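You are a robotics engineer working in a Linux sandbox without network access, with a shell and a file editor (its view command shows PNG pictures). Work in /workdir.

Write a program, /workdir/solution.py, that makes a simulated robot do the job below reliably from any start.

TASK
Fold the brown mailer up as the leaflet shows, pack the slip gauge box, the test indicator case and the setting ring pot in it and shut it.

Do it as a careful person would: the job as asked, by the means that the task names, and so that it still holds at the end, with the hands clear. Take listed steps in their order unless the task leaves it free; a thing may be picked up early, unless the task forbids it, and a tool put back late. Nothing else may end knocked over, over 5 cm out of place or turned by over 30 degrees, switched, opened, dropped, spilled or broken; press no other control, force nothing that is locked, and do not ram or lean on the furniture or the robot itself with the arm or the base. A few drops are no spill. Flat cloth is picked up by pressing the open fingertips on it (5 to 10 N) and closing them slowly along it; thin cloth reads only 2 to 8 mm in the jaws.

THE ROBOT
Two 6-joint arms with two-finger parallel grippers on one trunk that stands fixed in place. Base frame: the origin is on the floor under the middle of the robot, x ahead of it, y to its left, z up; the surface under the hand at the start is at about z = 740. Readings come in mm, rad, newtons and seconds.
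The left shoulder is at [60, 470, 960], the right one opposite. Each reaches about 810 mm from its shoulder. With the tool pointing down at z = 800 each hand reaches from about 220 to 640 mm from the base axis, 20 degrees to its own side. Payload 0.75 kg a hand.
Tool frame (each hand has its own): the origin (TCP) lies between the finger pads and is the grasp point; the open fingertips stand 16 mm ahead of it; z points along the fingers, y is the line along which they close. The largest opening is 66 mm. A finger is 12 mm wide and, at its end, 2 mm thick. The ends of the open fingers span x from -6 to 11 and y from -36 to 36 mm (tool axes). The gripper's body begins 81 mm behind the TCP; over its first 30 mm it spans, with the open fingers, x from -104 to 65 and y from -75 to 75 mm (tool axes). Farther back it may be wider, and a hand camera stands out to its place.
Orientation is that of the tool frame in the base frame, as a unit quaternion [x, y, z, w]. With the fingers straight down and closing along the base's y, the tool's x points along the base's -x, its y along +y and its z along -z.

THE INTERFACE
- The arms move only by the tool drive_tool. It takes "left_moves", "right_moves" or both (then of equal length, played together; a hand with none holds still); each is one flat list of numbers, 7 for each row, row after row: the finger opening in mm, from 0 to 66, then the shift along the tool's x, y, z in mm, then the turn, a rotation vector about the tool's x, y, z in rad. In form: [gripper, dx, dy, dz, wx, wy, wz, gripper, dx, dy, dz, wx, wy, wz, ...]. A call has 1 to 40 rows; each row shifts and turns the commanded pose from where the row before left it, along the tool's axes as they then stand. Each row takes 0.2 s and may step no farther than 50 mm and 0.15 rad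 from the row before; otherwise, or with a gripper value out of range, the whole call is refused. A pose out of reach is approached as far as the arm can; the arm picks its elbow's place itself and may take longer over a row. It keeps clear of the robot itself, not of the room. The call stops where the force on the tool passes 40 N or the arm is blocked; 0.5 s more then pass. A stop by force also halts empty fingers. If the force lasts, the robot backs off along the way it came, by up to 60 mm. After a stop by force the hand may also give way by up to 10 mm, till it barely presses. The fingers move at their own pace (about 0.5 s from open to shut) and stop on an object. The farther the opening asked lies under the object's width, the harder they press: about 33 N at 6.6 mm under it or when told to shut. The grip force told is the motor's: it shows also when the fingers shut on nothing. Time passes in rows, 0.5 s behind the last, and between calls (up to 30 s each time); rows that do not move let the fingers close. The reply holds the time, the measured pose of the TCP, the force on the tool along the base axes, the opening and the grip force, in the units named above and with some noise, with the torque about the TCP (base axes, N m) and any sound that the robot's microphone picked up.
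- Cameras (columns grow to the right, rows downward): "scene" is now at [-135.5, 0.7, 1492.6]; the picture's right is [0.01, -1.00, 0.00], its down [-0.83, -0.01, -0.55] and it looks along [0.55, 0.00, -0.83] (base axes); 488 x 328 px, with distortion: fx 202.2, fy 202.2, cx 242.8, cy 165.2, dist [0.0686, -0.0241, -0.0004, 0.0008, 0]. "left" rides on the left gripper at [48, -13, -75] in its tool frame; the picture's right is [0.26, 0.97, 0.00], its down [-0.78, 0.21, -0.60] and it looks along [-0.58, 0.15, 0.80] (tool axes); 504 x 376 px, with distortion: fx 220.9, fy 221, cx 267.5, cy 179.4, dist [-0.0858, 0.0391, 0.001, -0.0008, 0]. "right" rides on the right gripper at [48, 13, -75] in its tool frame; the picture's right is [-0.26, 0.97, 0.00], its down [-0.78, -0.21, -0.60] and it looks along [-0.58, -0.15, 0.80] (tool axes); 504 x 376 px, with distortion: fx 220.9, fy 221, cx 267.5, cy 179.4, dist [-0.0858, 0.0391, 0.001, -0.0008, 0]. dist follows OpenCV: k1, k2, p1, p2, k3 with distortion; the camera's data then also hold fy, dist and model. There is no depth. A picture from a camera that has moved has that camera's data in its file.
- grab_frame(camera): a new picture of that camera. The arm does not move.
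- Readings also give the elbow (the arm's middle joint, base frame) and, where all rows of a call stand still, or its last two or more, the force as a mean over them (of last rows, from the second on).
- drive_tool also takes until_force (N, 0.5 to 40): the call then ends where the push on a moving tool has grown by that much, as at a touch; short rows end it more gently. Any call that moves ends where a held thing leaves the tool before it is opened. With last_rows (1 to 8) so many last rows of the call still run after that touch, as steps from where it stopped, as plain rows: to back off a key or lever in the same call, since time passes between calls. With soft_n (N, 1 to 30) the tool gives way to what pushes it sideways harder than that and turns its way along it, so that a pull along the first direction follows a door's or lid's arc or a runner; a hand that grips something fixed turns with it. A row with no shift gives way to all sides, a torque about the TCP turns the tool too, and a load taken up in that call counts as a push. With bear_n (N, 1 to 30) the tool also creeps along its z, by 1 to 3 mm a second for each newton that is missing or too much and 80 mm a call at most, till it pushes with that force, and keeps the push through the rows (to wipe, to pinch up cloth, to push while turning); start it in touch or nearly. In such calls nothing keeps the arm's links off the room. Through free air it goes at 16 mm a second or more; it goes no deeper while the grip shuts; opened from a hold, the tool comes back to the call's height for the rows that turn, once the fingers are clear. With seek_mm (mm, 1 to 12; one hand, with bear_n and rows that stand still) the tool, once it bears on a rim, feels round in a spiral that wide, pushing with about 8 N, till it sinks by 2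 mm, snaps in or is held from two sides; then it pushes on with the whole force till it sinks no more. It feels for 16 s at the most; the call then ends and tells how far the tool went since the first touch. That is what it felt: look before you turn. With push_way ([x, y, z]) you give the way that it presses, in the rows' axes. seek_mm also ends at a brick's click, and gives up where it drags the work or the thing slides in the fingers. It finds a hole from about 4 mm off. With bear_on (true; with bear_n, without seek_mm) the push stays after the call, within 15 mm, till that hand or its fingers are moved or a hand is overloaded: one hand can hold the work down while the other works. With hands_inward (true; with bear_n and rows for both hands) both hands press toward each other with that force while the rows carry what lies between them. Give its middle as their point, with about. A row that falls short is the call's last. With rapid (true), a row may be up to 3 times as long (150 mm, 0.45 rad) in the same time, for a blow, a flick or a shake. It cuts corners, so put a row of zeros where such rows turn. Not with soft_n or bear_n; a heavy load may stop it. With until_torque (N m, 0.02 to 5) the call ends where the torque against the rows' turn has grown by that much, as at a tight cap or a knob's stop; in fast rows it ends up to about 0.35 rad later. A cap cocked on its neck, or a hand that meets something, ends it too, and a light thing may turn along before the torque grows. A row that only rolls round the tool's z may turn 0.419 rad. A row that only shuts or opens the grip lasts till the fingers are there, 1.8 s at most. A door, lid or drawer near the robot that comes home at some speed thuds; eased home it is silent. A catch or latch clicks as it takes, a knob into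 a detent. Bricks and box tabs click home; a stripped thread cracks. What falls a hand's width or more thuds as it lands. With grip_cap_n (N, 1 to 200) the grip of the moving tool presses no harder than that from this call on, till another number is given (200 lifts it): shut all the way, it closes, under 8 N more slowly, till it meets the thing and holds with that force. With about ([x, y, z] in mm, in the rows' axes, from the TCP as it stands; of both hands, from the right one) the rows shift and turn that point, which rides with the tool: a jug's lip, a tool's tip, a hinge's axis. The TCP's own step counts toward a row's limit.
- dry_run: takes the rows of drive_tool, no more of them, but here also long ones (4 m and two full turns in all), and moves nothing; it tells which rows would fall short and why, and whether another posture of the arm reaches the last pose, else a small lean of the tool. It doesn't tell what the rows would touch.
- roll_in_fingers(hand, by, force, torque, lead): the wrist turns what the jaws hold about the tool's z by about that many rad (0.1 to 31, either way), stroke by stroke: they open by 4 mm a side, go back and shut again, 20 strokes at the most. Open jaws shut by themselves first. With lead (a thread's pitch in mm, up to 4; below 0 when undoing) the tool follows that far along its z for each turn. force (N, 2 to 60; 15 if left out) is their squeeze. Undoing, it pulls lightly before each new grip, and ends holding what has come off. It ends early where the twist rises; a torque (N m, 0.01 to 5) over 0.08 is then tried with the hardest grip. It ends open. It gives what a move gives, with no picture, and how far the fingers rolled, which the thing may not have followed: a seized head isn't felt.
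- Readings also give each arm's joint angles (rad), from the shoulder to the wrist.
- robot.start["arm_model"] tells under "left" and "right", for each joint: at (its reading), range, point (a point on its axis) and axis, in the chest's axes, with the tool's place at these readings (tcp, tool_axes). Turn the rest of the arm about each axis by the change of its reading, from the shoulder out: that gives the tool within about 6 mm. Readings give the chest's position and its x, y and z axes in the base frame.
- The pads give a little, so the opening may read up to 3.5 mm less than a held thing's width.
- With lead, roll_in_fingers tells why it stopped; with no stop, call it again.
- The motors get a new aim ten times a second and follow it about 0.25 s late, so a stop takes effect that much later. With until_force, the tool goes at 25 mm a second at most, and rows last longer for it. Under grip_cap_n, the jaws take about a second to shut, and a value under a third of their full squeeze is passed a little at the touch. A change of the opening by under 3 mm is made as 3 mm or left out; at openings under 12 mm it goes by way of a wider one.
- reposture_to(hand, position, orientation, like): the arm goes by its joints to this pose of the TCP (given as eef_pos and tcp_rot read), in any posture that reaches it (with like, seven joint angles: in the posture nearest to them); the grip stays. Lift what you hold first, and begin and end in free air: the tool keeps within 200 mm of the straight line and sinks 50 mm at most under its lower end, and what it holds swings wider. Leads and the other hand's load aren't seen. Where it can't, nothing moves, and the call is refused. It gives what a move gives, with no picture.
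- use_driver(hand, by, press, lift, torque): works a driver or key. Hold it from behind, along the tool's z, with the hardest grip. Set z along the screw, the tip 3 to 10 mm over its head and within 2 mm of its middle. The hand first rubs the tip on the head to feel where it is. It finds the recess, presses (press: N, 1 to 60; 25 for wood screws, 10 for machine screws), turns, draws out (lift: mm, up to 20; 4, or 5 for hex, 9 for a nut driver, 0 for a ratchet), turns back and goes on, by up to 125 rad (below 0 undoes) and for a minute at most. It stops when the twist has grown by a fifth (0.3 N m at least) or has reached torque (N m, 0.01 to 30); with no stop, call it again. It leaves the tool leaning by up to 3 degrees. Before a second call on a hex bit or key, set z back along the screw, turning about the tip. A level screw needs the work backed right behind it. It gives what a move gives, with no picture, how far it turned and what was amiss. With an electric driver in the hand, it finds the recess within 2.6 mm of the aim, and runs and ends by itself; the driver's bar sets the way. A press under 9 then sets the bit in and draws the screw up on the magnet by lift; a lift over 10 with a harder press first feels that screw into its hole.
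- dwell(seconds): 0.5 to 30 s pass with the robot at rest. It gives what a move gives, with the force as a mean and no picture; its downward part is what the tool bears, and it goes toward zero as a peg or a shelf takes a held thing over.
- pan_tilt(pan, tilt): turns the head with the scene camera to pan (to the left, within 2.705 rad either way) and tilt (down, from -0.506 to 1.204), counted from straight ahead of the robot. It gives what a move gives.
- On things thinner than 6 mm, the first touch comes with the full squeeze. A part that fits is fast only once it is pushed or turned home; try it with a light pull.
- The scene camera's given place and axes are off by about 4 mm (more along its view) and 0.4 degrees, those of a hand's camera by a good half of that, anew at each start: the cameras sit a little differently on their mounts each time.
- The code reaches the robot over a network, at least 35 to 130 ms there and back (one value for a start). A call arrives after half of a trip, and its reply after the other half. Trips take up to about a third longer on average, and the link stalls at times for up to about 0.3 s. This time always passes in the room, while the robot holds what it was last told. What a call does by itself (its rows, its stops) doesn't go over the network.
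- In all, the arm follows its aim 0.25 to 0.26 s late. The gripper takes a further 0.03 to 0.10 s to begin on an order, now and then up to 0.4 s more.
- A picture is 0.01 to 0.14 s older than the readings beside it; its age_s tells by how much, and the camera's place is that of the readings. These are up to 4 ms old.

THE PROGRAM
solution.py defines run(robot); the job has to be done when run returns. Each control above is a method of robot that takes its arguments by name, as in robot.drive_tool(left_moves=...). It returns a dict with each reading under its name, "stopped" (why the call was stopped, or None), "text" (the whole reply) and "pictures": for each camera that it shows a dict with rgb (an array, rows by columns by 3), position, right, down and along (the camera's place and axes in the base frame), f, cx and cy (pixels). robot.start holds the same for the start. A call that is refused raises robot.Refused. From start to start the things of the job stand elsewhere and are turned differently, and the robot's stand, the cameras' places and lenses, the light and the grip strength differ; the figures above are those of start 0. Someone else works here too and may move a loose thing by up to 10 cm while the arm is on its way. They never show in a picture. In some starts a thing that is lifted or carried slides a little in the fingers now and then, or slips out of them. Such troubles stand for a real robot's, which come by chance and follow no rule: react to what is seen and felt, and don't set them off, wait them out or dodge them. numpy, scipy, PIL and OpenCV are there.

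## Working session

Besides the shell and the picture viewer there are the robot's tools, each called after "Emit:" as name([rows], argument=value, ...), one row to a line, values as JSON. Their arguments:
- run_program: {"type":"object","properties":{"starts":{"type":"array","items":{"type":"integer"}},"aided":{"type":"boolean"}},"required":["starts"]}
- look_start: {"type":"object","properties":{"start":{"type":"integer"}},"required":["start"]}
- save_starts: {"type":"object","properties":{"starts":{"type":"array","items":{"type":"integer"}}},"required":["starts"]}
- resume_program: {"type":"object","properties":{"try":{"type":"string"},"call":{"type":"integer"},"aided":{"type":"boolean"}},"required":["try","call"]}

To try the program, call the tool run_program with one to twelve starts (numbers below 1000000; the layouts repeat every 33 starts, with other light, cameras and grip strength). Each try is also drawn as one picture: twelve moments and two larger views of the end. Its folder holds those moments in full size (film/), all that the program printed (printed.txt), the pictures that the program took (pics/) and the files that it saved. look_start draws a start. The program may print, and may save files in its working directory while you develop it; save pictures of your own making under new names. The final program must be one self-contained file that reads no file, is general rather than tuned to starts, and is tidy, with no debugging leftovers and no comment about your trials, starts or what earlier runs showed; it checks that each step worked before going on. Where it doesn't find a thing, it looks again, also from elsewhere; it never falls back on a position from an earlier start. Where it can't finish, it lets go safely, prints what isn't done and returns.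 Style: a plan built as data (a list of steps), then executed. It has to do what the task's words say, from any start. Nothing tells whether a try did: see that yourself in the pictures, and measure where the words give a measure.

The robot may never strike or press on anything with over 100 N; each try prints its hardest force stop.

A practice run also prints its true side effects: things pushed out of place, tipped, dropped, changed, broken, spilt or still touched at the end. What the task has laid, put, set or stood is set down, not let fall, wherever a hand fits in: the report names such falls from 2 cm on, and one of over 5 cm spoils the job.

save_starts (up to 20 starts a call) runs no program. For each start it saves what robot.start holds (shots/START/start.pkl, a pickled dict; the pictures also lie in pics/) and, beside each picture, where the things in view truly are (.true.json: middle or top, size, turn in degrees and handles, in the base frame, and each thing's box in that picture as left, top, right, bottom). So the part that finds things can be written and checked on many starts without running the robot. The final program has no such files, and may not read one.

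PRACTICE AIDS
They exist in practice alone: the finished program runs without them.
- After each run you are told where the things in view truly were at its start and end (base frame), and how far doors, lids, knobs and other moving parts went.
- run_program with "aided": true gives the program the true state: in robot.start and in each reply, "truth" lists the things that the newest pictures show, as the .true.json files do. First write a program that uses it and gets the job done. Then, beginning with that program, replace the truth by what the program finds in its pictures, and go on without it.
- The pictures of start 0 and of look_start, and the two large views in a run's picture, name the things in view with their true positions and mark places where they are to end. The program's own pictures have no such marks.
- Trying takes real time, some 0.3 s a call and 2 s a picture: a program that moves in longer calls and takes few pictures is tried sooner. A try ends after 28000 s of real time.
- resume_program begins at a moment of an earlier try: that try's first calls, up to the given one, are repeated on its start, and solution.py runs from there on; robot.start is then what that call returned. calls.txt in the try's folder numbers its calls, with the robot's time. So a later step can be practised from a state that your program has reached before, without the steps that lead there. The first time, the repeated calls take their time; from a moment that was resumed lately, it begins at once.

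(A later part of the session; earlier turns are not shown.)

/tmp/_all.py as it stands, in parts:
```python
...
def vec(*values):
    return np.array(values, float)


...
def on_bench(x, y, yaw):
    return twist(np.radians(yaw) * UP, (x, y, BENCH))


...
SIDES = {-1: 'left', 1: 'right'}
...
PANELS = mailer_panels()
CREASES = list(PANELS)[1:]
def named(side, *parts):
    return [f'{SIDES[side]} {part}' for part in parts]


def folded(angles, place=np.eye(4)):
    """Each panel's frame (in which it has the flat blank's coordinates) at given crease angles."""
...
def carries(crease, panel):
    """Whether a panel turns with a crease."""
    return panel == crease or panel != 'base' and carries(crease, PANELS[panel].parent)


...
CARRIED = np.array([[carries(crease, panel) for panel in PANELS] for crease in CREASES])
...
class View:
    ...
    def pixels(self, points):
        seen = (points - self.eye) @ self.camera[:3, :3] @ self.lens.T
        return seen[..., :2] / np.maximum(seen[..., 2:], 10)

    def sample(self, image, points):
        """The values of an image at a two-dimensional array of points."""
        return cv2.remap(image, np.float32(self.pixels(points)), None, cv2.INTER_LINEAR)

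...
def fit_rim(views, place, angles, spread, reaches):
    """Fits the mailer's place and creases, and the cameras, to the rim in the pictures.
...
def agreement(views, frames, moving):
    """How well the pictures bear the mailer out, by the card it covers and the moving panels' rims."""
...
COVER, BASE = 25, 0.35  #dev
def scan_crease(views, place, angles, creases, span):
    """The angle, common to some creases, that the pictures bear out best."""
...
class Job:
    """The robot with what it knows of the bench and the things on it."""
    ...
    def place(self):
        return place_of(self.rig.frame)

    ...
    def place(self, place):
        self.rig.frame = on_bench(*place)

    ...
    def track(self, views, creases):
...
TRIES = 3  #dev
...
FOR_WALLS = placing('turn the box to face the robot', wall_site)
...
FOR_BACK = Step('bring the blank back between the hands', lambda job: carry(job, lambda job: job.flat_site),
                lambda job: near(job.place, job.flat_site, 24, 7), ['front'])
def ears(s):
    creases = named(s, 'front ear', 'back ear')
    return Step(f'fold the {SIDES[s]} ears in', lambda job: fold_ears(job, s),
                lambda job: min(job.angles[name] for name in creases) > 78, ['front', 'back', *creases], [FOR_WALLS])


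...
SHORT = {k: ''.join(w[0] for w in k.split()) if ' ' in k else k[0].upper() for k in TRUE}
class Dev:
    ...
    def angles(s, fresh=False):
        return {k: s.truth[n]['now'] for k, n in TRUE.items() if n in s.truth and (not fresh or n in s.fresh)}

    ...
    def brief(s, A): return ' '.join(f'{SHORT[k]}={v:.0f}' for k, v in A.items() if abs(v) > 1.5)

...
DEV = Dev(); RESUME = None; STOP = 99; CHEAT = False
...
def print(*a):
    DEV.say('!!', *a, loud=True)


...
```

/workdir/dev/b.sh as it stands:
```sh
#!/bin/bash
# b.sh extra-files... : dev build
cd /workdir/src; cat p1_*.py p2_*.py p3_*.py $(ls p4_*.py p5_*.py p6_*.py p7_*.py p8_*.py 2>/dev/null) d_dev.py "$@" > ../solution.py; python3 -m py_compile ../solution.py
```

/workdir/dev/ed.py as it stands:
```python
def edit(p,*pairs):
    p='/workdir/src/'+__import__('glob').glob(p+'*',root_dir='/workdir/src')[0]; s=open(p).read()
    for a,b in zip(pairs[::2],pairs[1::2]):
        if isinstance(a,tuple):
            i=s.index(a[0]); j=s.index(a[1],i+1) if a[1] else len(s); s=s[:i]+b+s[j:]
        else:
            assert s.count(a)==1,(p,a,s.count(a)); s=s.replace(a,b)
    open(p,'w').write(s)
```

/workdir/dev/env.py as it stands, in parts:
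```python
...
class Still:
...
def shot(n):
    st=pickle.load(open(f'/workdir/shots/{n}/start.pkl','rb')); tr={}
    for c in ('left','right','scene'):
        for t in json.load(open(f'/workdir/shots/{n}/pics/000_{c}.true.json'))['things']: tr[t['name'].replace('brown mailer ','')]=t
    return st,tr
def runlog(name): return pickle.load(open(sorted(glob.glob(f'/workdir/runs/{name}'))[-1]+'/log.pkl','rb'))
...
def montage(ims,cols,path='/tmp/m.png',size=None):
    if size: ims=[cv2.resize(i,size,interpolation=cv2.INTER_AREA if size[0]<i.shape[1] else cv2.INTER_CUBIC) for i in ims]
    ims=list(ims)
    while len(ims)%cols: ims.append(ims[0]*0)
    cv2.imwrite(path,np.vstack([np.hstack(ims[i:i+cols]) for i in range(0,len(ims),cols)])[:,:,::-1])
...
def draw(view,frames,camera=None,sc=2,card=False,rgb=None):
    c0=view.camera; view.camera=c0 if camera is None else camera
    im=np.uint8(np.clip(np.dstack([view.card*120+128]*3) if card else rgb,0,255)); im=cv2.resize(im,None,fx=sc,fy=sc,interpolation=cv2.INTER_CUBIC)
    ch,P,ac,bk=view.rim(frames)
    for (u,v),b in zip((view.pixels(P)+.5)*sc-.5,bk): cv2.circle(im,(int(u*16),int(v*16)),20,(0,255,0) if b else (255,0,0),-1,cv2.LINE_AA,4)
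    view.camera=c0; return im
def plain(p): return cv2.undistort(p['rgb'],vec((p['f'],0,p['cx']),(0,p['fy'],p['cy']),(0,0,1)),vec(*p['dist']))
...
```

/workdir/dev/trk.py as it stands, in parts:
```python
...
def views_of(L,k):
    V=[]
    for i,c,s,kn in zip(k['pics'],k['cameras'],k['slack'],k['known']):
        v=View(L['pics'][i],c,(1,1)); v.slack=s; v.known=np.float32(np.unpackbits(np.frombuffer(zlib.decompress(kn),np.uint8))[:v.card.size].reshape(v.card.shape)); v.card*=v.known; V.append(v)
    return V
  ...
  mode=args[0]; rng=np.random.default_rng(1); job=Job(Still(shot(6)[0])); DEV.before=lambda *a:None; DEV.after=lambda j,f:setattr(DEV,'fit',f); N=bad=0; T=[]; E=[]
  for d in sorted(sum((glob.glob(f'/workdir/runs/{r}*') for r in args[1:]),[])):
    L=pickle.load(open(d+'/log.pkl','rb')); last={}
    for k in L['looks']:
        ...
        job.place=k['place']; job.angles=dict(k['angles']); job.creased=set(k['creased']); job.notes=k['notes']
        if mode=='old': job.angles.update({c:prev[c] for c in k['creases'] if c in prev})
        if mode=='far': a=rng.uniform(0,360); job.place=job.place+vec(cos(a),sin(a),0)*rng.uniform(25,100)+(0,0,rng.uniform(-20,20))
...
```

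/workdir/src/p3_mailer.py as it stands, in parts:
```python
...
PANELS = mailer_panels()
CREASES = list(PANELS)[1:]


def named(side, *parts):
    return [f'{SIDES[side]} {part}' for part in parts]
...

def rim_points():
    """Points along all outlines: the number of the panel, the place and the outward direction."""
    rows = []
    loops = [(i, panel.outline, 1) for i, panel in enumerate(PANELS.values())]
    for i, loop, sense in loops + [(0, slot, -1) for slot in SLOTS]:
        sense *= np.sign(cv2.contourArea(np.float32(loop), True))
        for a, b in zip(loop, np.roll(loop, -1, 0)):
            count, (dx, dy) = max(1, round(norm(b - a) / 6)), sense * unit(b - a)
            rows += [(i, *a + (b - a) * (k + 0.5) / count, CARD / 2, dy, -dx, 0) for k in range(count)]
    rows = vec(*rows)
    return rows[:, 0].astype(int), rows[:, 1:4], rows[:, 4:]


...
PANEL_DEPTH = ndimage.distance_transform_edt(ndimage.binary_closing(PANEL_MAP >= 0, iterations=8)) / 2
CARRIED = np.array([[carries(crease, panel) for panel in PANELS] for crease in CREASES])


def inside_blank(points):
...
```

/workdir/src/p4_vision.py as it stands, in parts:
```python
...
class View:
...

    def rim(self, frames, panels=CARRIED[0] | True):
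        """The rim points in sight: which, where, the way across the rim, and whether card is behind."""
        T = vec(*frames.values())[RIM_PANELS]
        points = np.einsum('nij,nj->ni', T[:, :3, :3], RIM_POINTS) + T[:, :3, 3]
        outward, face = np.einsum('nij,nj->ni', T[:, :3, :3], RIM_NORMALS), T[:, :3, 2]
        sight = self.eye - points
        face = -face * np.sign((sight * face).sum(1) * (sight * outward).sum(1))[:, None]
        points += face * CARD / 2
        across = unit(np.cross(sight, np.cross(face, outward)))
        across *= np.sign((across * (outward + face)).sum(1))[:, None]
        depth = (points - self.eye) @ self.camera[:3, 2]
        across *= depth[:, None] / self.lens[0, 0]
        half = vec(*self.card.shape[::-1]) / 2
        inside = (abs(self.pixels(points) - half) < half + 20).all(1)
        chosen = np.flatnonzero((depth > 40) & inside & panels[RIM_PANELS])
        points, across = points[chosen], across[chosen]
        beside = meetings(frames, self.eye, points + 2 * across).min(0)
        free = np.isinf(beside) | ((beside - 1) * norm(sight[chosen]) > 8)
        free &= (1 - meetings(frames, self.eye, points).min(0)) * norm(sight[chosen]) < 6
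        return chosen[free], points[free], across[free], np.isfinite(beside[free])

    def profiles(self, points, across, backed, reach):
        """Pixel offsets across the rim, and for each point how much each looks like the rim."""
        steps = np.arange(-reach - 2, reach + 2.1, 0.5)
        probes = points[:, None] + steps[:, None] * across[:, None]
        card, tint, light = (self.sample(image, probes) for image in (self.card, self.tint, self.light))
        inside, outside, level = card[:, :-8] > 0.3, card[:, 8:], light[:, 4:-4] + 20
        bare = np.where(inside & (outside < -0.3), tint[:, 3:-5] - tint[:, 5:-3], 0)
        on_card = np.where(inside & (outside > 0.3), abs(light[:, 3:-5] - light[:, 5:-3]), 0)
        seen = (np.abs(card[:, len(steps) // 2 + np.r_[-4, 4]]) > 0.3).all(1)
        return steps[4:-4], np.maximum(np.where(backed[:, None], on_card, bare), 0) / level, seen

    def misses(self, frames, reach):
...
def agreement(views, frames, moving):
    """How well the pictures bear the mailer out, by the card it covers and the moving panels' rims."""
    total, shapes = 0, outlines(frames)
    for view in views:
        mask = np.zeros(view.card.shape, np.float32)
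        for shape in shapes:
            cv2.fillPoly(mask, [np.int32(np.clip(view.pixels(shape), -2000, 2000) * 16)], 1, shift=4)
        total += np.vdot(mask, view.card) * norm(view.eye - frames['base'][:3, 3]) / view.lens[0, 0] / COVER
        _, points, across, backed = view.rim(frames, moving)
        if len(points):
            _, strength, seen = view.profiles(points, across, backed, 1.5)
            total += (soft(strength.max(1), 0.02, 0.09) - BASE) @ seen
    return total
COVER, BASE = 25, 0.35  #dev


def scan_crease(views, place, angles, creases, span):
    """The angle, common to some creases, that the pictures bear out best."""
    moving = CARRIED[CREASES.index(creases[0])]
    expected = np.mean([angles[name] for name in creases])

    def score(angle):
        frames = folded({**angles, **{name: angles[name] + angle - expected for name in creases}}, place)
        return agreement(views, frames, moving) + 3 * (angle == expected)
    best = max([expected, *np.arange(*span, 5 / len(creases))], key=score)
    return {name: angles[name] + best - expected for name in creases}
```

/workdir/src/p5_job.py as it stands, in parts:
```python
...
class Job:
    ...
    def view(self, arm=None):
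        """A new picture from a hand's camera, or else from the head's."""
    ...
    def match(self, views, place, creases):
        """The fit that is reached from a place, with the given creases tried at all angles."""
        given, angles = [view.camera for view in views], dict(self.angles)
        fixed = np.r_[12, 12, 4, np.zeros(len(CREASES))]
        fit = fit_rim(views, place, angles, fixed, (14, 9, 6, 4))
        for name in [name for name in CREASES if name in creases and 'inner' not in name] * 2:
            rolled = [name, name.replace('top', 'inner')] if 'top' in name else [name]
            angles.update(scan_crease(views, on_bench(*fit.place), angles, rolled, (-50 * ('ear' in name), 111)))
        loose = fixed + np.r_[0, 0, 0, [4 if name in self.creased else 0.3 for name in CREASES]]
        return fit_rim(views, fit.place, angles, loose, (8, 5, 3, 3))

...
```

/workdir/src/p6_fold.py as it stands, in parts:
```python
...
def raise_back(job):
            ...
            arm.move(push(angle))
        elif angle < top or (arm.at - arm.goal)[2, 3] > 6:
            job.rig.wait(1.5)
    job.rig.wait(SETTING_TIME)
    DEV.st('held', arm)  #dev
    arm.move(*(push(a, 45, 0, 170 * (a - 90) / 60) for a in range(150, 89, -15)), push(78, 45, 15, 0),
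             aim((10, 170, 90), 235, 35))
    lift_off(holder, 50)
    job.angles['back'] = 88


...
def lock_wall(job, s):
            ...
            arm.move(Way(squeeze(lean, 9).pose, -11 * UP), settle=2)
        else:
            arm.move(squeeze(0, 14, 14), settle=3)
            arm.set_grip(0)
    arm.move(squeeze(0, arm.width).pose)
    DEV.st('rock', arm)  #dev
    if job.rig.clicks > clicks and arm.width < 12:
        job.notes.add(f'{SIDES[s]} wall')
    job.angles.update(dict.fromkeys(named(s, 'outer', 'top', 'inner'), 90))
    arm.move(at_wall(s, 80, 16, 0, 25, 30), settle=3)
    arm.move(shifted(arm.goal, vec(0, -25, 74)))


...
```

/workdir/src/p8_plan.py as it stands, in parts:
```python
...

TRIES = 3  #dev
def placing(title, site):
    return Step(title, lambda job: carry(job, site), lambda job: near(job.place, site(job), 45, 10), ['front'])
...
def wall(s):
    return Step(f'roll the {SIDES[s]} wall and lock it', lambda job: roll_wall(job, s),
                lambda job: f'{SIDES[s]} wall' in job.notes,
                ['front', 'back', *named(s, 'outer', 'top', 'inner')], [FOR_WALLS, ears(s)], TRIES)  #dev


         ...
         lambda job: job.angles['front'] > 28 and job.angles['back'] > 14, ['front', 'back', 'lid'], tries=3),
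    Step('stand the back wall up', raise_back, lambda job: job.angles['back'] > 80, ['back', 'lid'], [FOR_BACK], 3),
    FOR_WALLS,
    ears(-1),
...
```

```bash
cd /workdir; cat > dev/shw.py <<'E'
"""shw.py RUN:n ...: draw fit on recorded looks"""
import sys; A=sys.argv[1:]; sys.argv=sys.argv[:1]; __name__='x'
exec(open('/workdir/dev/trk.py').read())
job=Job(Still(shot(6)[0])); DEV.before=lambda *a:None; DEV.after=lambda j,f:setattr(DEV,'fit',f); ims=[]
for a in A:
    r,n=a.split(':'); L=runlog(r); k=[k for k in L['looks'] if k['n']==int(n)][0]
    job.place=k['place']; job.angles=dict(k['angles']); job.creased=set(k['creased']); job.notes=k['notes']
    V=views_of(L,k); job.track(V,k['creases']); f=DEV.fit; print(a,DEV.brief(f.angles),'|',DEV.brief(k['true'][1]))
    for v,i,c in zip(V,k['pics'],f.cameras):
        im=draw(v,folded(f.angles,on_bench(*f.place)),c,3,rgb=plain(L['pics'][i])); u,w=(v.pixels(vec(*f.place[:2],780))*3).astype(int); h=200 if L['pics'][i]['cam']=='scene' else 330
        im=cv2.copyMakeBorder(im,400,400,400,400,0)[w+400-h:w+400+h,u+400-h:u+400+h]; ims.append(im)
montage(ims,3,size=(560,560))
E
python3 dev/shw.py 072_start26:509 072_start26:539
```

```text
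072_start26:509 F=89 B=93 L=36 T=49 lfe=89 lbe=90 lw=7 lo=90 lt=80 li=99 rfe=89 rbe=90 rw=86 ro=90 rt=80 ri=100 | F=90 B=91 L=37 T=51 lfe=90 lbe=90 lw=86 lo=90 lt=80 li=99 rfe=90 rbe=90 rw=86 ro=90 rt=80 ri=99
072_start26:539 F=88 B=93 L=82 T=92 lfe=89 lbe=90 lw=66 lo=90 lt=80 li=99 rfe=89 rbe=89 rw=67 ro=90 rt=80 ri=99 | F=89 B=91 L=91 T=88 lfe=90 lbe=90 lw=89 lo=90 lt=80 li=99 rfe=90 rbe=90 rw=89 ro=90 rt=80 ri=99
```

View /tmp/m.png

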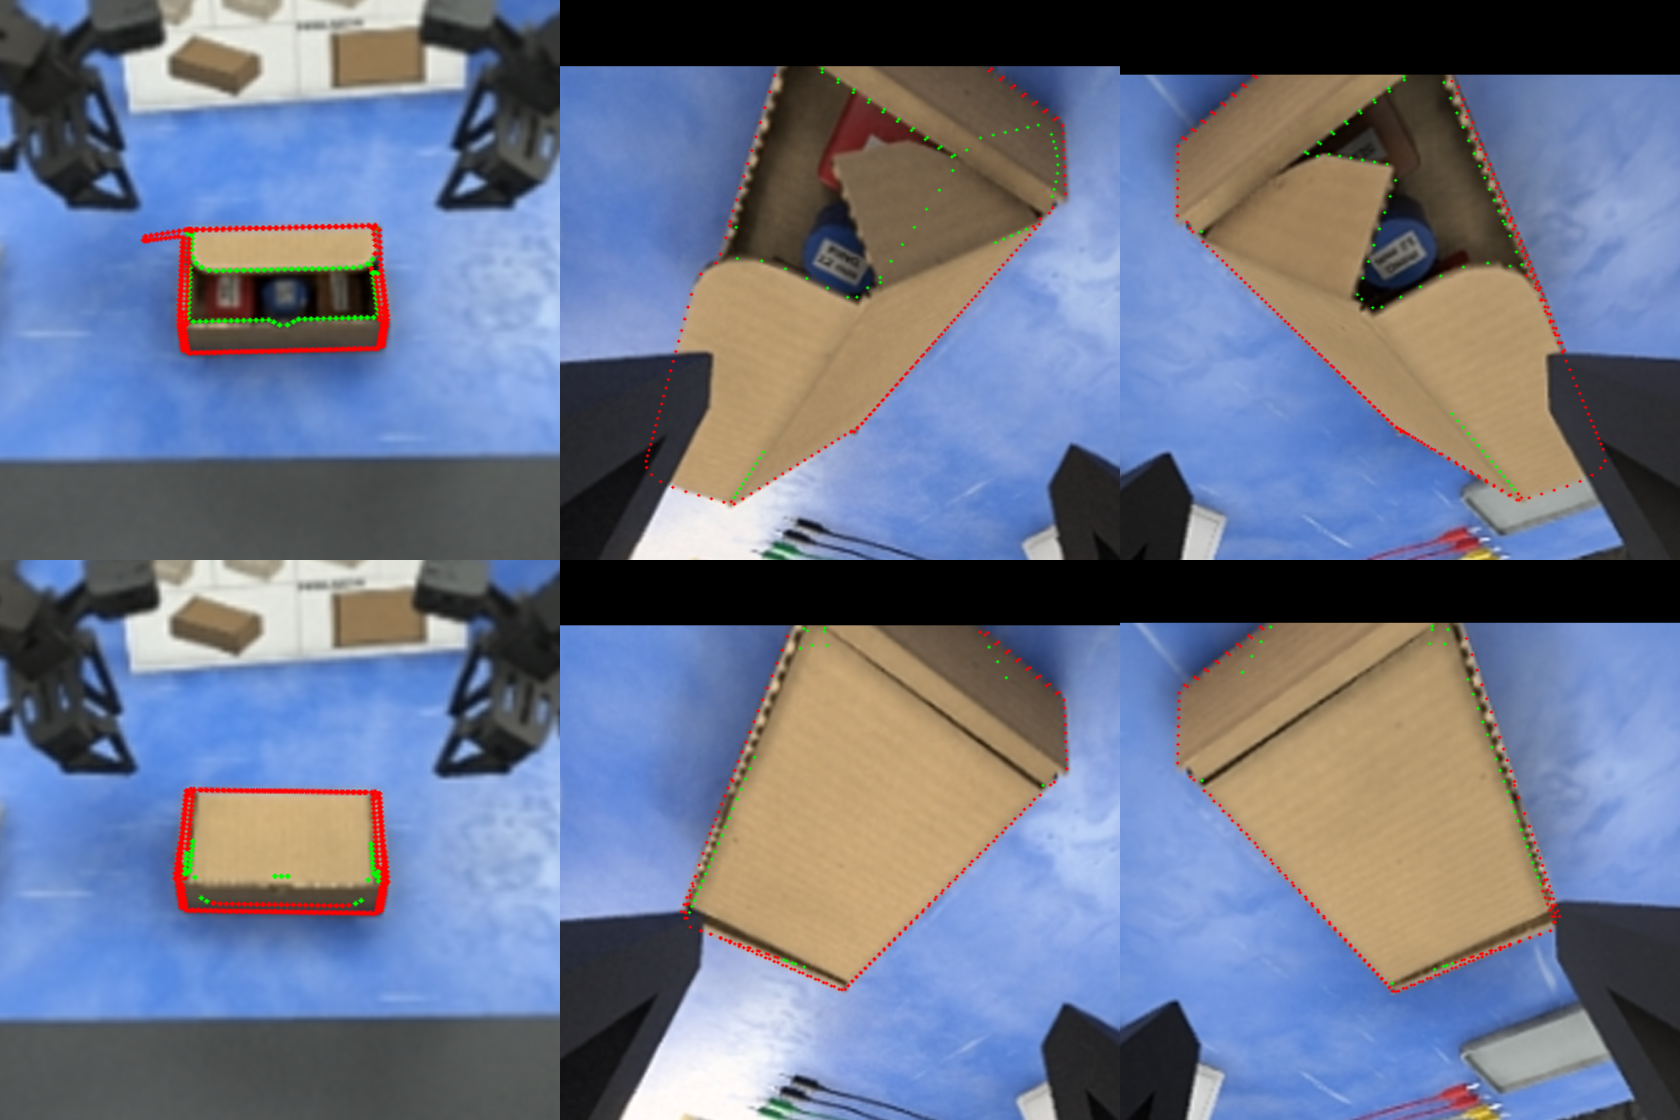

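```bash
cd /workdir; python3 - <<'E'
exec(open('dev/ed.py').read())
edit('p4',"np.maximum(np.where(backed[:, None], on_card, bare), 0) / level","np.maximum(on_card * backed[:, None], bare) / level")
E
cat > dev/scn.py <<'E'
"""margins of the scans at the true state"""
import sys; A=sys.argv[1:]; sys.argv=sys.argv[:1]+[a for a in A if '=' in a]; __name__='x'
exec(open('/workdir/dev/trk.py').read())
rows=[]
for d in sorted(sum((glob.glob(f'/workdir/runs/{r}*') for r in A if '=' not in r),[])):
    L=pickle.load(open(d+'/log.pkl','rb'))
    for k in L['looks']:
        if k['kind']!='look' or not k['creases']: continue
        place,ang=k['true']; V=views_of(L,k); ang={**k['angles'],**ang}
        f=fit_rim(V,place,ang,np.r_[12,12,4,np.zeros(len(CREASES))],(9,6,4,3)); out=[]
        for c in k['creases']:
            if 'inner' in c or 'top' in c: continue
            mv=CARRIED[CREASES.index(c)]; g=np.arange(-50*('ear' in c),111,4.)
            sc=lambda a:agreement(V,folded({**ang,c:a},on_bench(*f.place)),mv)
            s0=max(sc(ang[c]+e) for e in (-1.5,0,1.5)); s=np.array([sc(a) for a in g]); far=abs(g-ang[c])>7; i=np.where(far,s,-1e9).argmax()
            out.append(f'{SHORT[c]}={ang[c]:.0f}:{s0-s[i]:.0f}@{g[i]:.0f}'); rows.append((c,s0-s[i]))
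        print(d.split('/')[-1][4:],k['n'],k['tag'][:12],*out)
E
python3 dev/scn.py 072 075 076
```

```text
start11 182 break the fr F=42:42@32 B=25:329@16 L=0:236@8
start11 199 stand the ba B=96:355@104 L=1:309@12
start11 217 turn the box F=48:108@56
start11 246 fold the lef F=53:70@60 B=86:585@76 lfe=91:10@102 lbe=89:16@98
start11 275 fold the rig F=53:127@44 B=85:493@76 rfe=91:6@102 rbe=89:12@98
start11 314 roll the rig F=90:42@100 B=91:584@80 ro=90:61@100
start11 346 roll the lef F=90:34@100 B=90:552@80 lo=90:38@80
start11 474 crease the t L=1:364@8 T=51:35@60
start11 507 fold the win L=37:162@44 T=51:3@60 lw=86:0@8 rw=86:10@100
start11 537 shut the lid L=91:-14@80 T=88:17@108 lw=89:-3@60 rw=89:-7@64
start26 201 break the fr F=42:64@32 B=25:283@36 L=0:144@8
start26 218 stand the ba B=92:502@84 L=1:456@12
start26 236 turn the box F=48:113@56
start26 265 fold the lef F=52:120@44 B=83:372@76 lfe=91:10@98 lbe=90:17@82
start26 294 fold the rig F=53:90@60 B=82:466@72 rfe=88:7@98 rbe=91:11@98
start26 333 roll the rig F=90:49@100 B=88:478@80 ro=90:69@100
start26 365 roll the lef F=90:48@100 B=89:486@80 lo=90:42@80
start26 476 crease the t L=0:428@8 T=51:62@60
start26 509 fold the win L=37:154@44 T=51:8@60 lw=86:2@96 rw=86:11@96
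start26 539 shut the lid L=91:-4@84 T=88:11@108 lw=89:-4@64 rw=89:-4@64
start28 188 break the fr F=40:35@32 B=26:374@36 L=0:187@8
start28 205 stand the ba B=96:408@104 L=1:364@12
start28 223 turn the box F=48:114@40
start28 252 fold the lef F=52:80@60 B=86:605@76 lfe=92:11@102 lbe=89:9@82
start28 281 fold the rig F=52:102@60 B=86:592@76 rfe=90:12@98 rbe=91:15@82
start28 320 roll the rig F=90:46@100 B=91:498@84 ro=90:34@80
start28 349 roll the lef F=90:34@100 B=91:471@84 lo=50:92@60
start28 376 roll the lef F=89:55@100 B=91:686@80 lo=50:94@60
start28 403 roll the lef F=90:45@100 B=91:682@80 lo=50:87@60
start3 184 break the fr F=41:53@32 B=25:314@32 L=0:209@8
start3 201 stand the ba B=95:374@104 L=2:298@12
start3 219 turn the box F=48:105@56
start3 248 fold the lef F=53:92@60 B=86:598@76 lfe=90:6@98 lbe=91:13@98
start3 277 fold the rig F=53:88@60 B=85:547@76 rfe=90:6@102 rbe=90:9@98
start3 316 roll the rig F=90:47@100 B=90:569@80 ro=90:71@100
start3 345 roll the lef F=89:70@100 B=90:534@80 lo=51:71@60
start3 374 roll the lef F=90:57@100 B=90:511@80 lo=56:-21@48
start3 403 roll the lef F=90:48@100 B=90:500@80 lo=60:-82@52
start31 222 break the fr F=42:48@32 B=26:339@16 L=0:208@8
start31 239 stand the ba B=94:452@104 L=1:344@12
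start31 257 turn the box F=48:72@56
start31 286 fold the lef F=53:124@44 B=85:558@76 lfe=92:11@102 lbe=90:12@82
start31 315 fold the rig F=53:133@44 B=84:476@76 rfe=90:5@98 rbe=93:12@86
start31 354 roll the rig F=90:35@100 B=90:609@80 ro=90:49@80
start31 389 roll the lef F=90:40@100 B=90:596@80 lo=90:44@80
start31 525 crease the t L=1:458@8 T=51:40@60
start31 558 fold the win L=36:202@44 T=51:4@44 lw=86:8@96 rw=86:8@96
start31 591 shut the lid L=92:3@84 T=88:21@104 lw=89:-4@64 rw=89:-4@64
start6 205 break the fr F=40:52@32 B=26:309@36 L=0:145@8
start6 228 stand the ba B=76:211@84 L=1:107@8
start6 243 stand the ba B=76:320@84 L=1:240@8
start28 374 roll the lef F=90:27@100 B=91:674@80 lo=50:108@60
start28 377 roll the lef F=90:45@100 B=91:613@80 lo=90:44@80
```

```bash
cd /workdir; python3 - <<'E'
exec(open('dev/ed.py').read())
edit('p4',"""        bare = np.where(inside & (outside < -0.3), tint[:, 3:-5] - tint[:, 5:-3], 0)
        on_card = np.where(inside & (outside > 0.3), abs(light[:, 3:-5] - light[:, 5:-3]), 0)
        seen = (np.abs(card[:, len(steps) // 2 + np.r_[-4, 4]]) > 0.3).all(1)
        return steps[4:-4], np.maximum(on_card * backed[:, None], bare) / level, seen
""","""        paling, shading = (image[:, 3:-5] - image[:, 5:-3] for image in (tint, light))
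        strength = np.where(backed[:, None], np.hypot(shading, paling / 2) * (self.sample(self.known, probes)[:, 8:] > 0.9),
                            np.maximum(paling, 0) * (outside < -0.3))
        middle = np.abs(card[:, len(steps) // 2 + np.r_[-4, 4]]) > 0.3
        return steps[4:-4], strength * inside / level, middle[:, 0] & (middle[:, 1] | backed)
""")
E
python3 dev/scn.py 072_start11 072_start26 072_start31
```

```text
start11 182 break the fr F=42:41@32 B=25:329@16 L=0:236@8
start11 199 stand the ba B=96:362@104 L=1:316@12
start11 217 turn the box F=48:106@56
start11 246 fold the lef F=53:70@60 B=86:587@76 lfe=91:11@82 lbe=89:17@98
start11 275 fold the rig F=53:123@44 B=85:495@76 rfe=91:7@102 rbe=89:11@98
start11 314 roll the rig F=90:40@100 B=91:586@80 ro=90:60@100
start11 346 roll the lef F=90:33@100 B=90:553@80 lo=90:39@80
start11 474 crease the t L=1:365@8 T=51:35@60
start11 507 fold the win L=37:163@44 T=51:2@60 lw=86:5@8 rw=86:8@100
start11 537 shut the lid L=91:3@80 T=88:15@108 lw=89:-4@60 rw=89:-6@64
start26 201 break the fr F=42:65@32 B=25:282@36 L=0:143@8
start26 218 stand the ba B=92:504@100 L=1:455@12
start26 236 turn the box F=48:113@56
start26 265 fold the lef F=52:119@60 B=83:374@76 lfe=91:10@98 lbe=90:17@82
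start26 294 fold the rig F=53:88@60 B=82:467@72 rfe=88:6@98 rbe=91:10@98
start26 333 roll the rig F=90:47@100 B=88:479@80 ro=90:67@100
start26 365 roll the lef F=90:47@100 B=89:488@80 lo=90:43@80
start26 476 crease the t L=0:430@8 T=51:62@60
start26 509 fold the win L=37:181@44 T=51:8@60 lw=86:10@96 rw=86:11@96
start26 539 shut the lid L=91:-17@84 T=88:6@108 lw=89:-5@64 rw=89:-5@64
start31 222 break the fr F=42:49@32 B=26:340@16 L=0:209@8
start31 239 stand the ba B=94:452@104 L=1:344@12
start31 257 turn the box F=48:71@56
start31 286 fold the lef F=53:127@44 B=85:560@76 lfe=92:13@82 lbe=90:12@82
start31 315 fold the rig F=53:130@44 B=84:477@76 rfe=90:5@98 rbe=93:12@86
start31 354 roll the rig F=90:34@100 B=90:610@80 ro=90:50@80
start31 389 roll the lef F=90:39@100 B=90:597@80 lo=90:45@80
start31 525 crease the t L=1:456@8 T=51:41@60
start31 558 fold the win L=36:216@44 T=51:5@44 lw=86:11@76 rw=86:8@96
start31 591 shut the lid L=92:12@84 T=88:20@108 lw=89:-5@64 rw=89:-5@64
```

```bash
cd /workdir; python3 - <<'E'
exec(open('dev/ed.py').read())
edit('p4',"+ 3 * (angle == expected)","+ 7 * (angle == expected)",
 "view.lens[0, 0] / COVER","view.lens[0, 0] / 25","- BASE) @ seen","- 0.35) @ seen","COVER, BASE = 25, 0.35  #dev\n","")
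edit('p5',"""        for name in [name for name in CREASES if name in creases and 'inner' not in name] * 2:
            rolled = [name, name.replace('top', 'inner')] if 'top' in name else [name]
            angles.update(scan_crease(views, on_bench(*fit.place), angles, rolled, (-50 * ('ear' in name), 111)))
""","""        for name in [name for name in CREASES if name in creases and 'inner' not in name] * 2:
            if not boxed_in(name, angles):
                rolled = [name, name.replace('top', 'inner')] if 'top' in name else [name]
                angles.update(scan_crease(views, on_bench(*fit.place), angles, rolled, (-50 * ('ear' in name), 111)))
""")
edit('p3',"def rim_points():","""def boxed_in(crease, angles):
    \"\"\"Whether a crease is held by the box: a wing's under the lowered lid, or a rolled wall's.\"\"\"
    if 'top' in crease:
        return min(angles[crease], angles[crease.replace('top', 'outer')]) > 75
    return 'wing' in crease and angles['lid'] > 50


def rim_points():""")
edit('p6',"job.angles.update(dict.fromkeys(named(s, 'outer', 'top', 'inner'), 90))","job.angles.update(zip(named(s, 'outer', 'top', 'inner'), (90, 80, 99)))")
edit('p8',"""TRIES = 3  #dev
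""","","""lambda job: f'{SIDES[s]} wall' in job.notes,""","""lambda job: f'{SIDES[s]} wall' in job.notes and job.angles[f'{SIDES[s]} outer'] > 80,""","[FOR_WALLS, ears(s)], TRIES)  #dev","[FOR_WALLS, ears(s)])")
E
cat dev/rs.py; (timeout 550 python3 dev/trk.py rec 072 073 075 076 > /tmp/a.txt 2>&1 &  timeout 550 python3 dev/trk.py old 072 073 075 076 > /tmp/b.txt 2>&1; wait); cat /tmp/a.txt /tmp/b.txt
```

```text
"""rs.py RUNGLOB:n|title[:STOP] ... [CHEAT=..]: build solution.py that resumes at those snaps (keyed by robot time)"""
import sys,glob,pickle,zlib,base64,subprocess
R={}; extra=[]
for a in sys.argv[1:]:
    if '=' in a: extra.append(a); continue
    g,k,*stop=a.split(':'); d=sorted(glob.glob('/workdir/runs/'+g))[-1]; L=pickle.load(open(d+'/log.pkl','rb'))
    n,t,b=[s for s in L['snaps'] if (s[0]==int(k) if k.isdigit() else k in s[1])][-1 if k.isdigit() else 0]
    l=[l for l in L['log'] if l[0]<=n and 'time_s' in l[3]][-1]
    R[l[3]['time_s']]=(base64.b64encode(zlib.compress(b)),int(stop[0]) if stop else 99,l[0]); print(d.split('/')[-1],'call',l[0],t,l[3]['time_s'])
open('/tmp/extra.py','w').write(f"\nRESUME={R!r}\n"+''.join(x+'\n' for x in extra))
subprocess.run(['/workdir/dev/b.sh','/tmp/extra.py'])
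072_start11 199 stand the back wall up True [ 3.4 -2.7  0.3] [81. 84. 74.] rbe=-38>0
072_start11 314 roll the right wall an True [ 5.4 -3.6  0.9] [96. 92. 94.] 
072_start11 346 roll the left wall and True [ 5.5 -3.  -0. ] [97. 92. 99.] 
072_start11 507 fold the wings in and  True [ 4.2 -2.7 -0.2] [91. 98. 99.] 
072_start11 537 shut the lid True [ 4.3 -3.4  0.5] [89. 96. 95.] L=91>82
072_start26 218 stand the back wall up True [ 0.3 -0.3 -0.4] [84. 83. 81.] rbe=-27>0
072_start26 539 shut the lid True [ 0.6 -0.5  0.3] [89. 99. 99.] L=91>82
072_start28 205 stand the back wall up True [ 0.4 -0.6  0.9] [72. 83. 74.] rbe=-39>0
072_start3 201 stand the back wall up True [ 2.8 -1.2 -0.8] [85. 80. 71.] rbe=-36>0
072_start3 316 roll the right wall an True [ 4.7 -1.8 -0.3] [94. 95. 82.] 
072_start3 345 roll the left wall and True [ 5.  -2.  -0.3] [95. 94. 85.] 
072_start31 239 stand the back wall up True [-0.4 -1.1  0.3] [74. 74. 73.] rbe=-34>0
072_start31 591 shut the lid True [-0.9 -1.3  0.2] [92. 99. 96.] L=92>82
075_start28 374 roll the left wall and True [ 1.8 -0.7  0.3] [97. 98. 87.] lt=21>50 li=63>35
rec 56 bad 14 cpu mean 1.0 max 1.8 std [1.8 1.  0.5]
072_start11 199 stand the back wall up True [ 3.4 -2.8  0.3] [81. 84. 74.] rbe=-38>0
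072_start11 217 turn the box to face t True [ 3.7 -3.4  0.3] [90. 96. 97.] 
072_start11 314 roll the right wall an True [ 4.2 -2.8  0.7] [80. 82. 82.] ro=90>99 rt=80>22 ri=99>22
072_start11 346 roll the left wall and True [ 6.  -3.1 -0. ] [94. 89. 89.] lo=90>104 lt=80>16 li=99>17
072_start11 537 shut the lid True [ 4.2 -3.1  0.6] [89. 99. 96.] L=91>99
072_start26 218 stand the back wall up True [ 0.3 -0.3 -0.4] [84. 83. 81.] rbe=-27>0
072_start26 333 roll the right wall an True [ 1.  -0.6 -0.3] [89. 84. 84.] ro=90>101 rt=80>20 ri=100>21
072_start26 365 roll the left wall and True [ 0.7 -0.4 -0.5] [88. 80. 90.] lo=90>102 lt=80>18 li=99>19
072_start28 205 stand the back wall up True [ 0.4 -0.6  0.9] [72. 83. 74.] rbe=-39>0
072_start28 320 roll the right wall an True [ 0.9 -0.7  0.2] [89. 89. 80.] ro=90>104 rt=80>17 ri=99>18
072_start28 349 roll the left wall and True [ 1.5 -0.9  0.4] [83. 82. 84.] lfe=90>44 lo=50>104 lt=52>7 li=36>8
072_start3 201 stand the back wall up True [ 2.8 -1.2 -0.8] [85. 80. 71.] rbe=-36>0
072_start3 316 roll the right wall an True [ 3.6 -1.2 -0.5] [84. 83. 73.] ro=90>99 rt=80>22 ri=99>22
072_start3 345 roll the left wall and True [ 4.2 -2.1 -0.5] [70. 68. 82.] lo=51>106 lt=52>9 li=45>10
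072_start31 239 stand the back wall up True [-0.5 -1.1  0.3] [74. 74. 73.] rbe=-34>0
072_start31 354 roll the right wall an True [ 0.3 -0.6  0.3] [92. 86. 73.] ro=90>103 rt=80>18 ri=99>19
072_start31 389 roll the left wall and True [ 1.4 -0.3  0.8] [92. 94. 79.] lo=90>101 lt=80>18 li=99>19
075_start28 374 roll the left wall and True [ 1.8 -0.7  0.3] [97. 98. 87.] lt=21>50 li=63>35
old 56 bad 18 cpu mean 1.3 max 4.4 std [1.7 0.9 0.5]
```

```bash
cd /workdir; python3 - <<'E'
exec(open('dev/ed.py').read())
edit('p4',("def scan_crease(views","@@END"),'''def likeliest(views, place, angles, creases, options):
    """The angles, with some creases as expected or as in one of the options, that fit the pictures best."""
    def score(option):
        return agreement(views, folded(option, place), CARRIED[CREASES.index(creases[0])]) + 7 * (option is angles)
    return max([angles, *({**angles, **dict(zip(creases, option))} for option in options)], key=score)


def scan_creases(views, place, angles, creases):
    """The angles with the given creases tried all over their range."""
    for side in SIDES:
        wall = named(side, 'outer', 'top', 'inner')
        if wall[0] in creases:
            angles = likeliest(views, place, angles, wall, WALL_SHAPES)
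    for name in [name for name in CREASES if name in creases and 'inner' not in name] * 2:
        if not boxed_in(name, angles):
            together = [name, name.replace('top', 'inner')] if 'top' in name else [name]
            tried = np.arange(-50 * ('ear' in name), 111, 5 / len(together))
            angles = likeliest(views, place, angles, together, zip(tried, tried))
    return angles
''') if 0 else None
s=open('src/p4_vision.py').read(); i=s.index('def scan_crease(views')
s=s[:i]+'''def likeliest(views, place, angles, creases, options):
    """The angles, with some creases as expected or as in one of the options, that fit the pictures best."""
    def score(option):
        return agreement(views, folded(option, place), CARRIED[CREASES.index(creases[0])]) + 7 * (option is angles)
    return max([angles, *({**angles, **dict(zip(creases, option))} for option in options)], key=score)


def scan_creases(views, place, angles, creases):
    """The angles with the given creases tried all over their range."""
    for side in SIDES:
        wall = named(side, 'outer', 'top', 'inner')
        if wall[0] in creases:
            angles = likeliest(views, place, angles, wall, WALL_SHAPES)
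    for name in [name for name in CREASES if name in creases and 'inner' not in name] * 2:
        if not boxed_in(name, angles):
            together = [name, name.replace('top', 'inner')] if 'top' in name else [name]
            tried = np.arange(-50 * ('ear' in name), 111, 5 / len(together))
            angles = likeliest(views, place, angles, together, zip(tried, tried))
    return angles
'''
s=s.replace("def rim(self, frames, panels=CARRIED[0] | True)","def rim(self, frames, panels=ALL_PANELS)")
open('src/p4_vision.py','w').write(s)
edit('p3',"CARRIED = np.array([[carries(crease, panel) for panel in PANELS] for crease in CREASES])\n","CARRIED = np.array([[carries(crease, panel) for panel in PANELS] for crease in CREASES])\nALL_PANELS = np.ones(len(PANELS), bool)\n",
"CREASES = list(PANELS)[1:]\n","CREASES = list(PANELS)[1:]\nLOCKED_WALL = (90, 80, 99)\nWALL_SHAPES = ((0, 0, 0), (25, 5, 5), (48, 15, 15), (52, 45, 45), LOCKED_WALL)\n")
edit('p6',"(90, 80, 99)))","LOCKED_WALL))","job.angles['back'] = 88\n","job.angles.update({'back': 92, 'left back ear': -30, 'right back ear': -30})\n")
edit('p8',"lambda job: job.angles['back'] > 80, ['back', 'lid'], [FOR_BACK], 3)","lambda job: job.angles['back'] > 80,\n         ['back', 'lid', 'left back ear', 'right back ear'], [FOR_BACK], 3)")
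edit('p5',("        given, angles = [view.camera","        loose = fixed"),"""        fixed = np.r_[12, 12, 4, np.zeros(len(CREASES))]
        fit = fit_rim(views, place, self.angles, fixed, (14, 9, 6, 4))
        angles = scan_creases(views, on_bench(*fit.place), self.angles, creases)
""","CARRIED[0] | True","ALL_PANELS")
E
cat dev/ed.py; grep -n "def match" -A22 src/p5_job.py
sed -i "s/        if mode=='old'/        if 'stand the back' in k['tag']: k['creases']=k['creases']+['left back ear','right back ear']\n        if 'back' in k['creased'] and k['angles']['back']>60: job.creased|={'left back ear','right back ear'}\n        if mode=='old'/" dev/trk.py
(timeout 550 python3 dev/trk.py far 072 073 075 076 > /tmp/a.txt 2>&1 &  timeout 550 python3 dev/trk.py old 072 073 075 076 > /tmp/b.txt 2>&1; wait); cat /tmp/a.txt /tmp/b.txt
```

```text
def edit(p,*pairs):
    p='/workdir/src/'+__import__('glob').glob(p+'*',root_dir='/workdir/src')[0]; s=open(p).read()
    for a,b in zip(pairs[::2],pairs[1::2]):
        if isinstance(a,tuple):
            i=s.index(a[0]); j=s.index(a[1],i+1) if a[1] else len(s); s=s[:i]+b+s[j:]
        else:
            assert s.count(a)==1,(p,a,s.count(a)); s=s.replace(a,b)
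    open(p,'w').write(s)
221:    def match(self, views, place, creases):
222-        """The fit that is reached from a place, with the given creases tried at all angles."""
223-        fixed = np.r_[12, 12, 4, np.zeros(len(CREASES))]
224-        fit = fit_rim(views, place, self.angles, fixed, (14, 9, 6, 4))
225-        angles = scan_creases(views, on_bench(*fit.place), self.angles, creases)
226-        loose = fixed + np.r_[0, 0, 0, [4 if name in self.creased else 0.3 for name in CREASES]]
227-        return fit_rim(views, fit.place, angles, loose, (8, 5, 3, 3))
228-
229-    def track(self, views, creases):
230-        DEV.before(self, views, creases, 'look')  #dev
231-        fit = self.match(views, self.place, creases)
232-        if min(fit.shares) < 0.75:
233-            place, _ = seek_mailer(views[0], self.angles, self.place, 160, self.place[2] + np.arange(-45, 46, 5))
234-            fits = (fit, self.match(views, place, self.creased))
235-            fit = max(fits, key=lambda fit: agreement(views, folded(fit.angles, on_bench(*fit.place)), ALL_PANELS))
236-        DEV.after(self, fit)  #dev
237-        if np.median(fit.shares) < 0.65:
238-            return False
239-        self.place, self.angles = fit.place, fit.angles
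240-        return True
241-
242-    def glance(self, arm, **angles):
243-        """Makes sure from close by that the mailer still lies where it did."""
072_start11 199 stand the back wall up True [ 3.5 -2.7  0.4] [81. 84. 76.] rbe=-38>3
072_start11 246 fold the left ears in True [ 4.8 -3.2  0.3] [93. 94. 94.] 
072_start11 314 roll the right wall an True [ 5.5 -3.7  0.9] [95. 93. 94.] 
072_start11 346 roll the left wall and True [ 5.5 -3.  -0. ] [97. 92. 99.] 
072_start11 507 fold the wings in and  True [ 4.2 -2.8 -0.2] [92. 98. 97.] 
072_start11 537 shut the lid True [ 4.4 -3.5  0.5] [89. 96. 95.] L=91>82
072_start11 548 clear the tray's place True [ 3.6 -3.1 -0.2] [94. 99. 99.] L=91>84
072_start11 566 slide the tray back True [ 3.5 -3.2 -0. ] [87. 94. 97.] L=91>82
072_start26 509 fold the wings in and  True [ 0.6 -1.1 -0.1] [89. 98. 98.] lfe=90>103
072_start26 539 shut the lid True [ 0.6 -0.5  0.3] [89. 99. 99.] L=91>82
072_start28 205 stand the back wall up True [1.7 0.2 0.8] [75. 35. 66.] rbe=-39>3
072_start3 316 roll the right wall an True [ 4.7 -1.8 -0.3] [94. 95. 83.] 
072_start3 345 roll the left wall and True [ 4.8 -2.1 -0.2] [96. 95. 82.] 
072_start31 239 stand the back wall up True [-0.4 -0.9  0.2] [86. 78. 77.] rbe=-34>-41
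072_start31 591 shut the lid True [-0.9 -1.2  0.2] [93. 99. 96.] L=92>83
072_start6 228 stand the back wall up True [ 2.9  0.3 -0.3] [84. 65. 86.] F=39>47
075_start28 374 roll the left wall and True [ 1.9 -0.9  0.2] [97. 94. 88.] lt=21>42 li=63>44
far 93 bad 17 cpu mean 0.9 max 4.0 std [1.8 1.  0.4]
072_start11 217 turn the box to face t True [ 3.9 -3.4  0.3] [90. 96. 97.] 
072_start11 246 fold the left ears in True [ 4.1 -3.2  0.3] [93. 93. 97.] 
072_start11 346 roll the left wall and True [ 5.5 -3.  -0. ] [96. 91. 98.] 
072_start11 537 shut the lid True [ 4.2 -3.1  0.6] [89. 99. 96.] L=91>99
072_start3 345 roll the left wall and True [ 4.6 -2.1 -0.2] [95. 97. 88.] 
075_start28 374 roll the left wall and True [ 1.9 -0.8  0.2] [97. 95. 88.] lt=21>42 li=63>44
old 56 bad 6 cpu mean 1.0 max 1.7 std [1.7 0.9 0.5]
```

```bash
cd /workdir; sed -i "s/    V=views_of(L,k); job.track/    if 'stand the back' in k['tag']: k['creases']=k['creases']+['left back ear','right back ear']; job.creased|=set(k['creases'])\n    V=views_of(L,k); job.track/" dev/shw.py; python3 dev/shw.py 072_start28:205 072_start6:228
```

```text
072_start28:205 F=41 B=96 L=2 lbe=-39 rbe=-40 | F=40 B=96 lbe=-39 rbe=-39
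072_start6:228 F=40 B=76 L=2 | F=39 B=76 lw=-2
```

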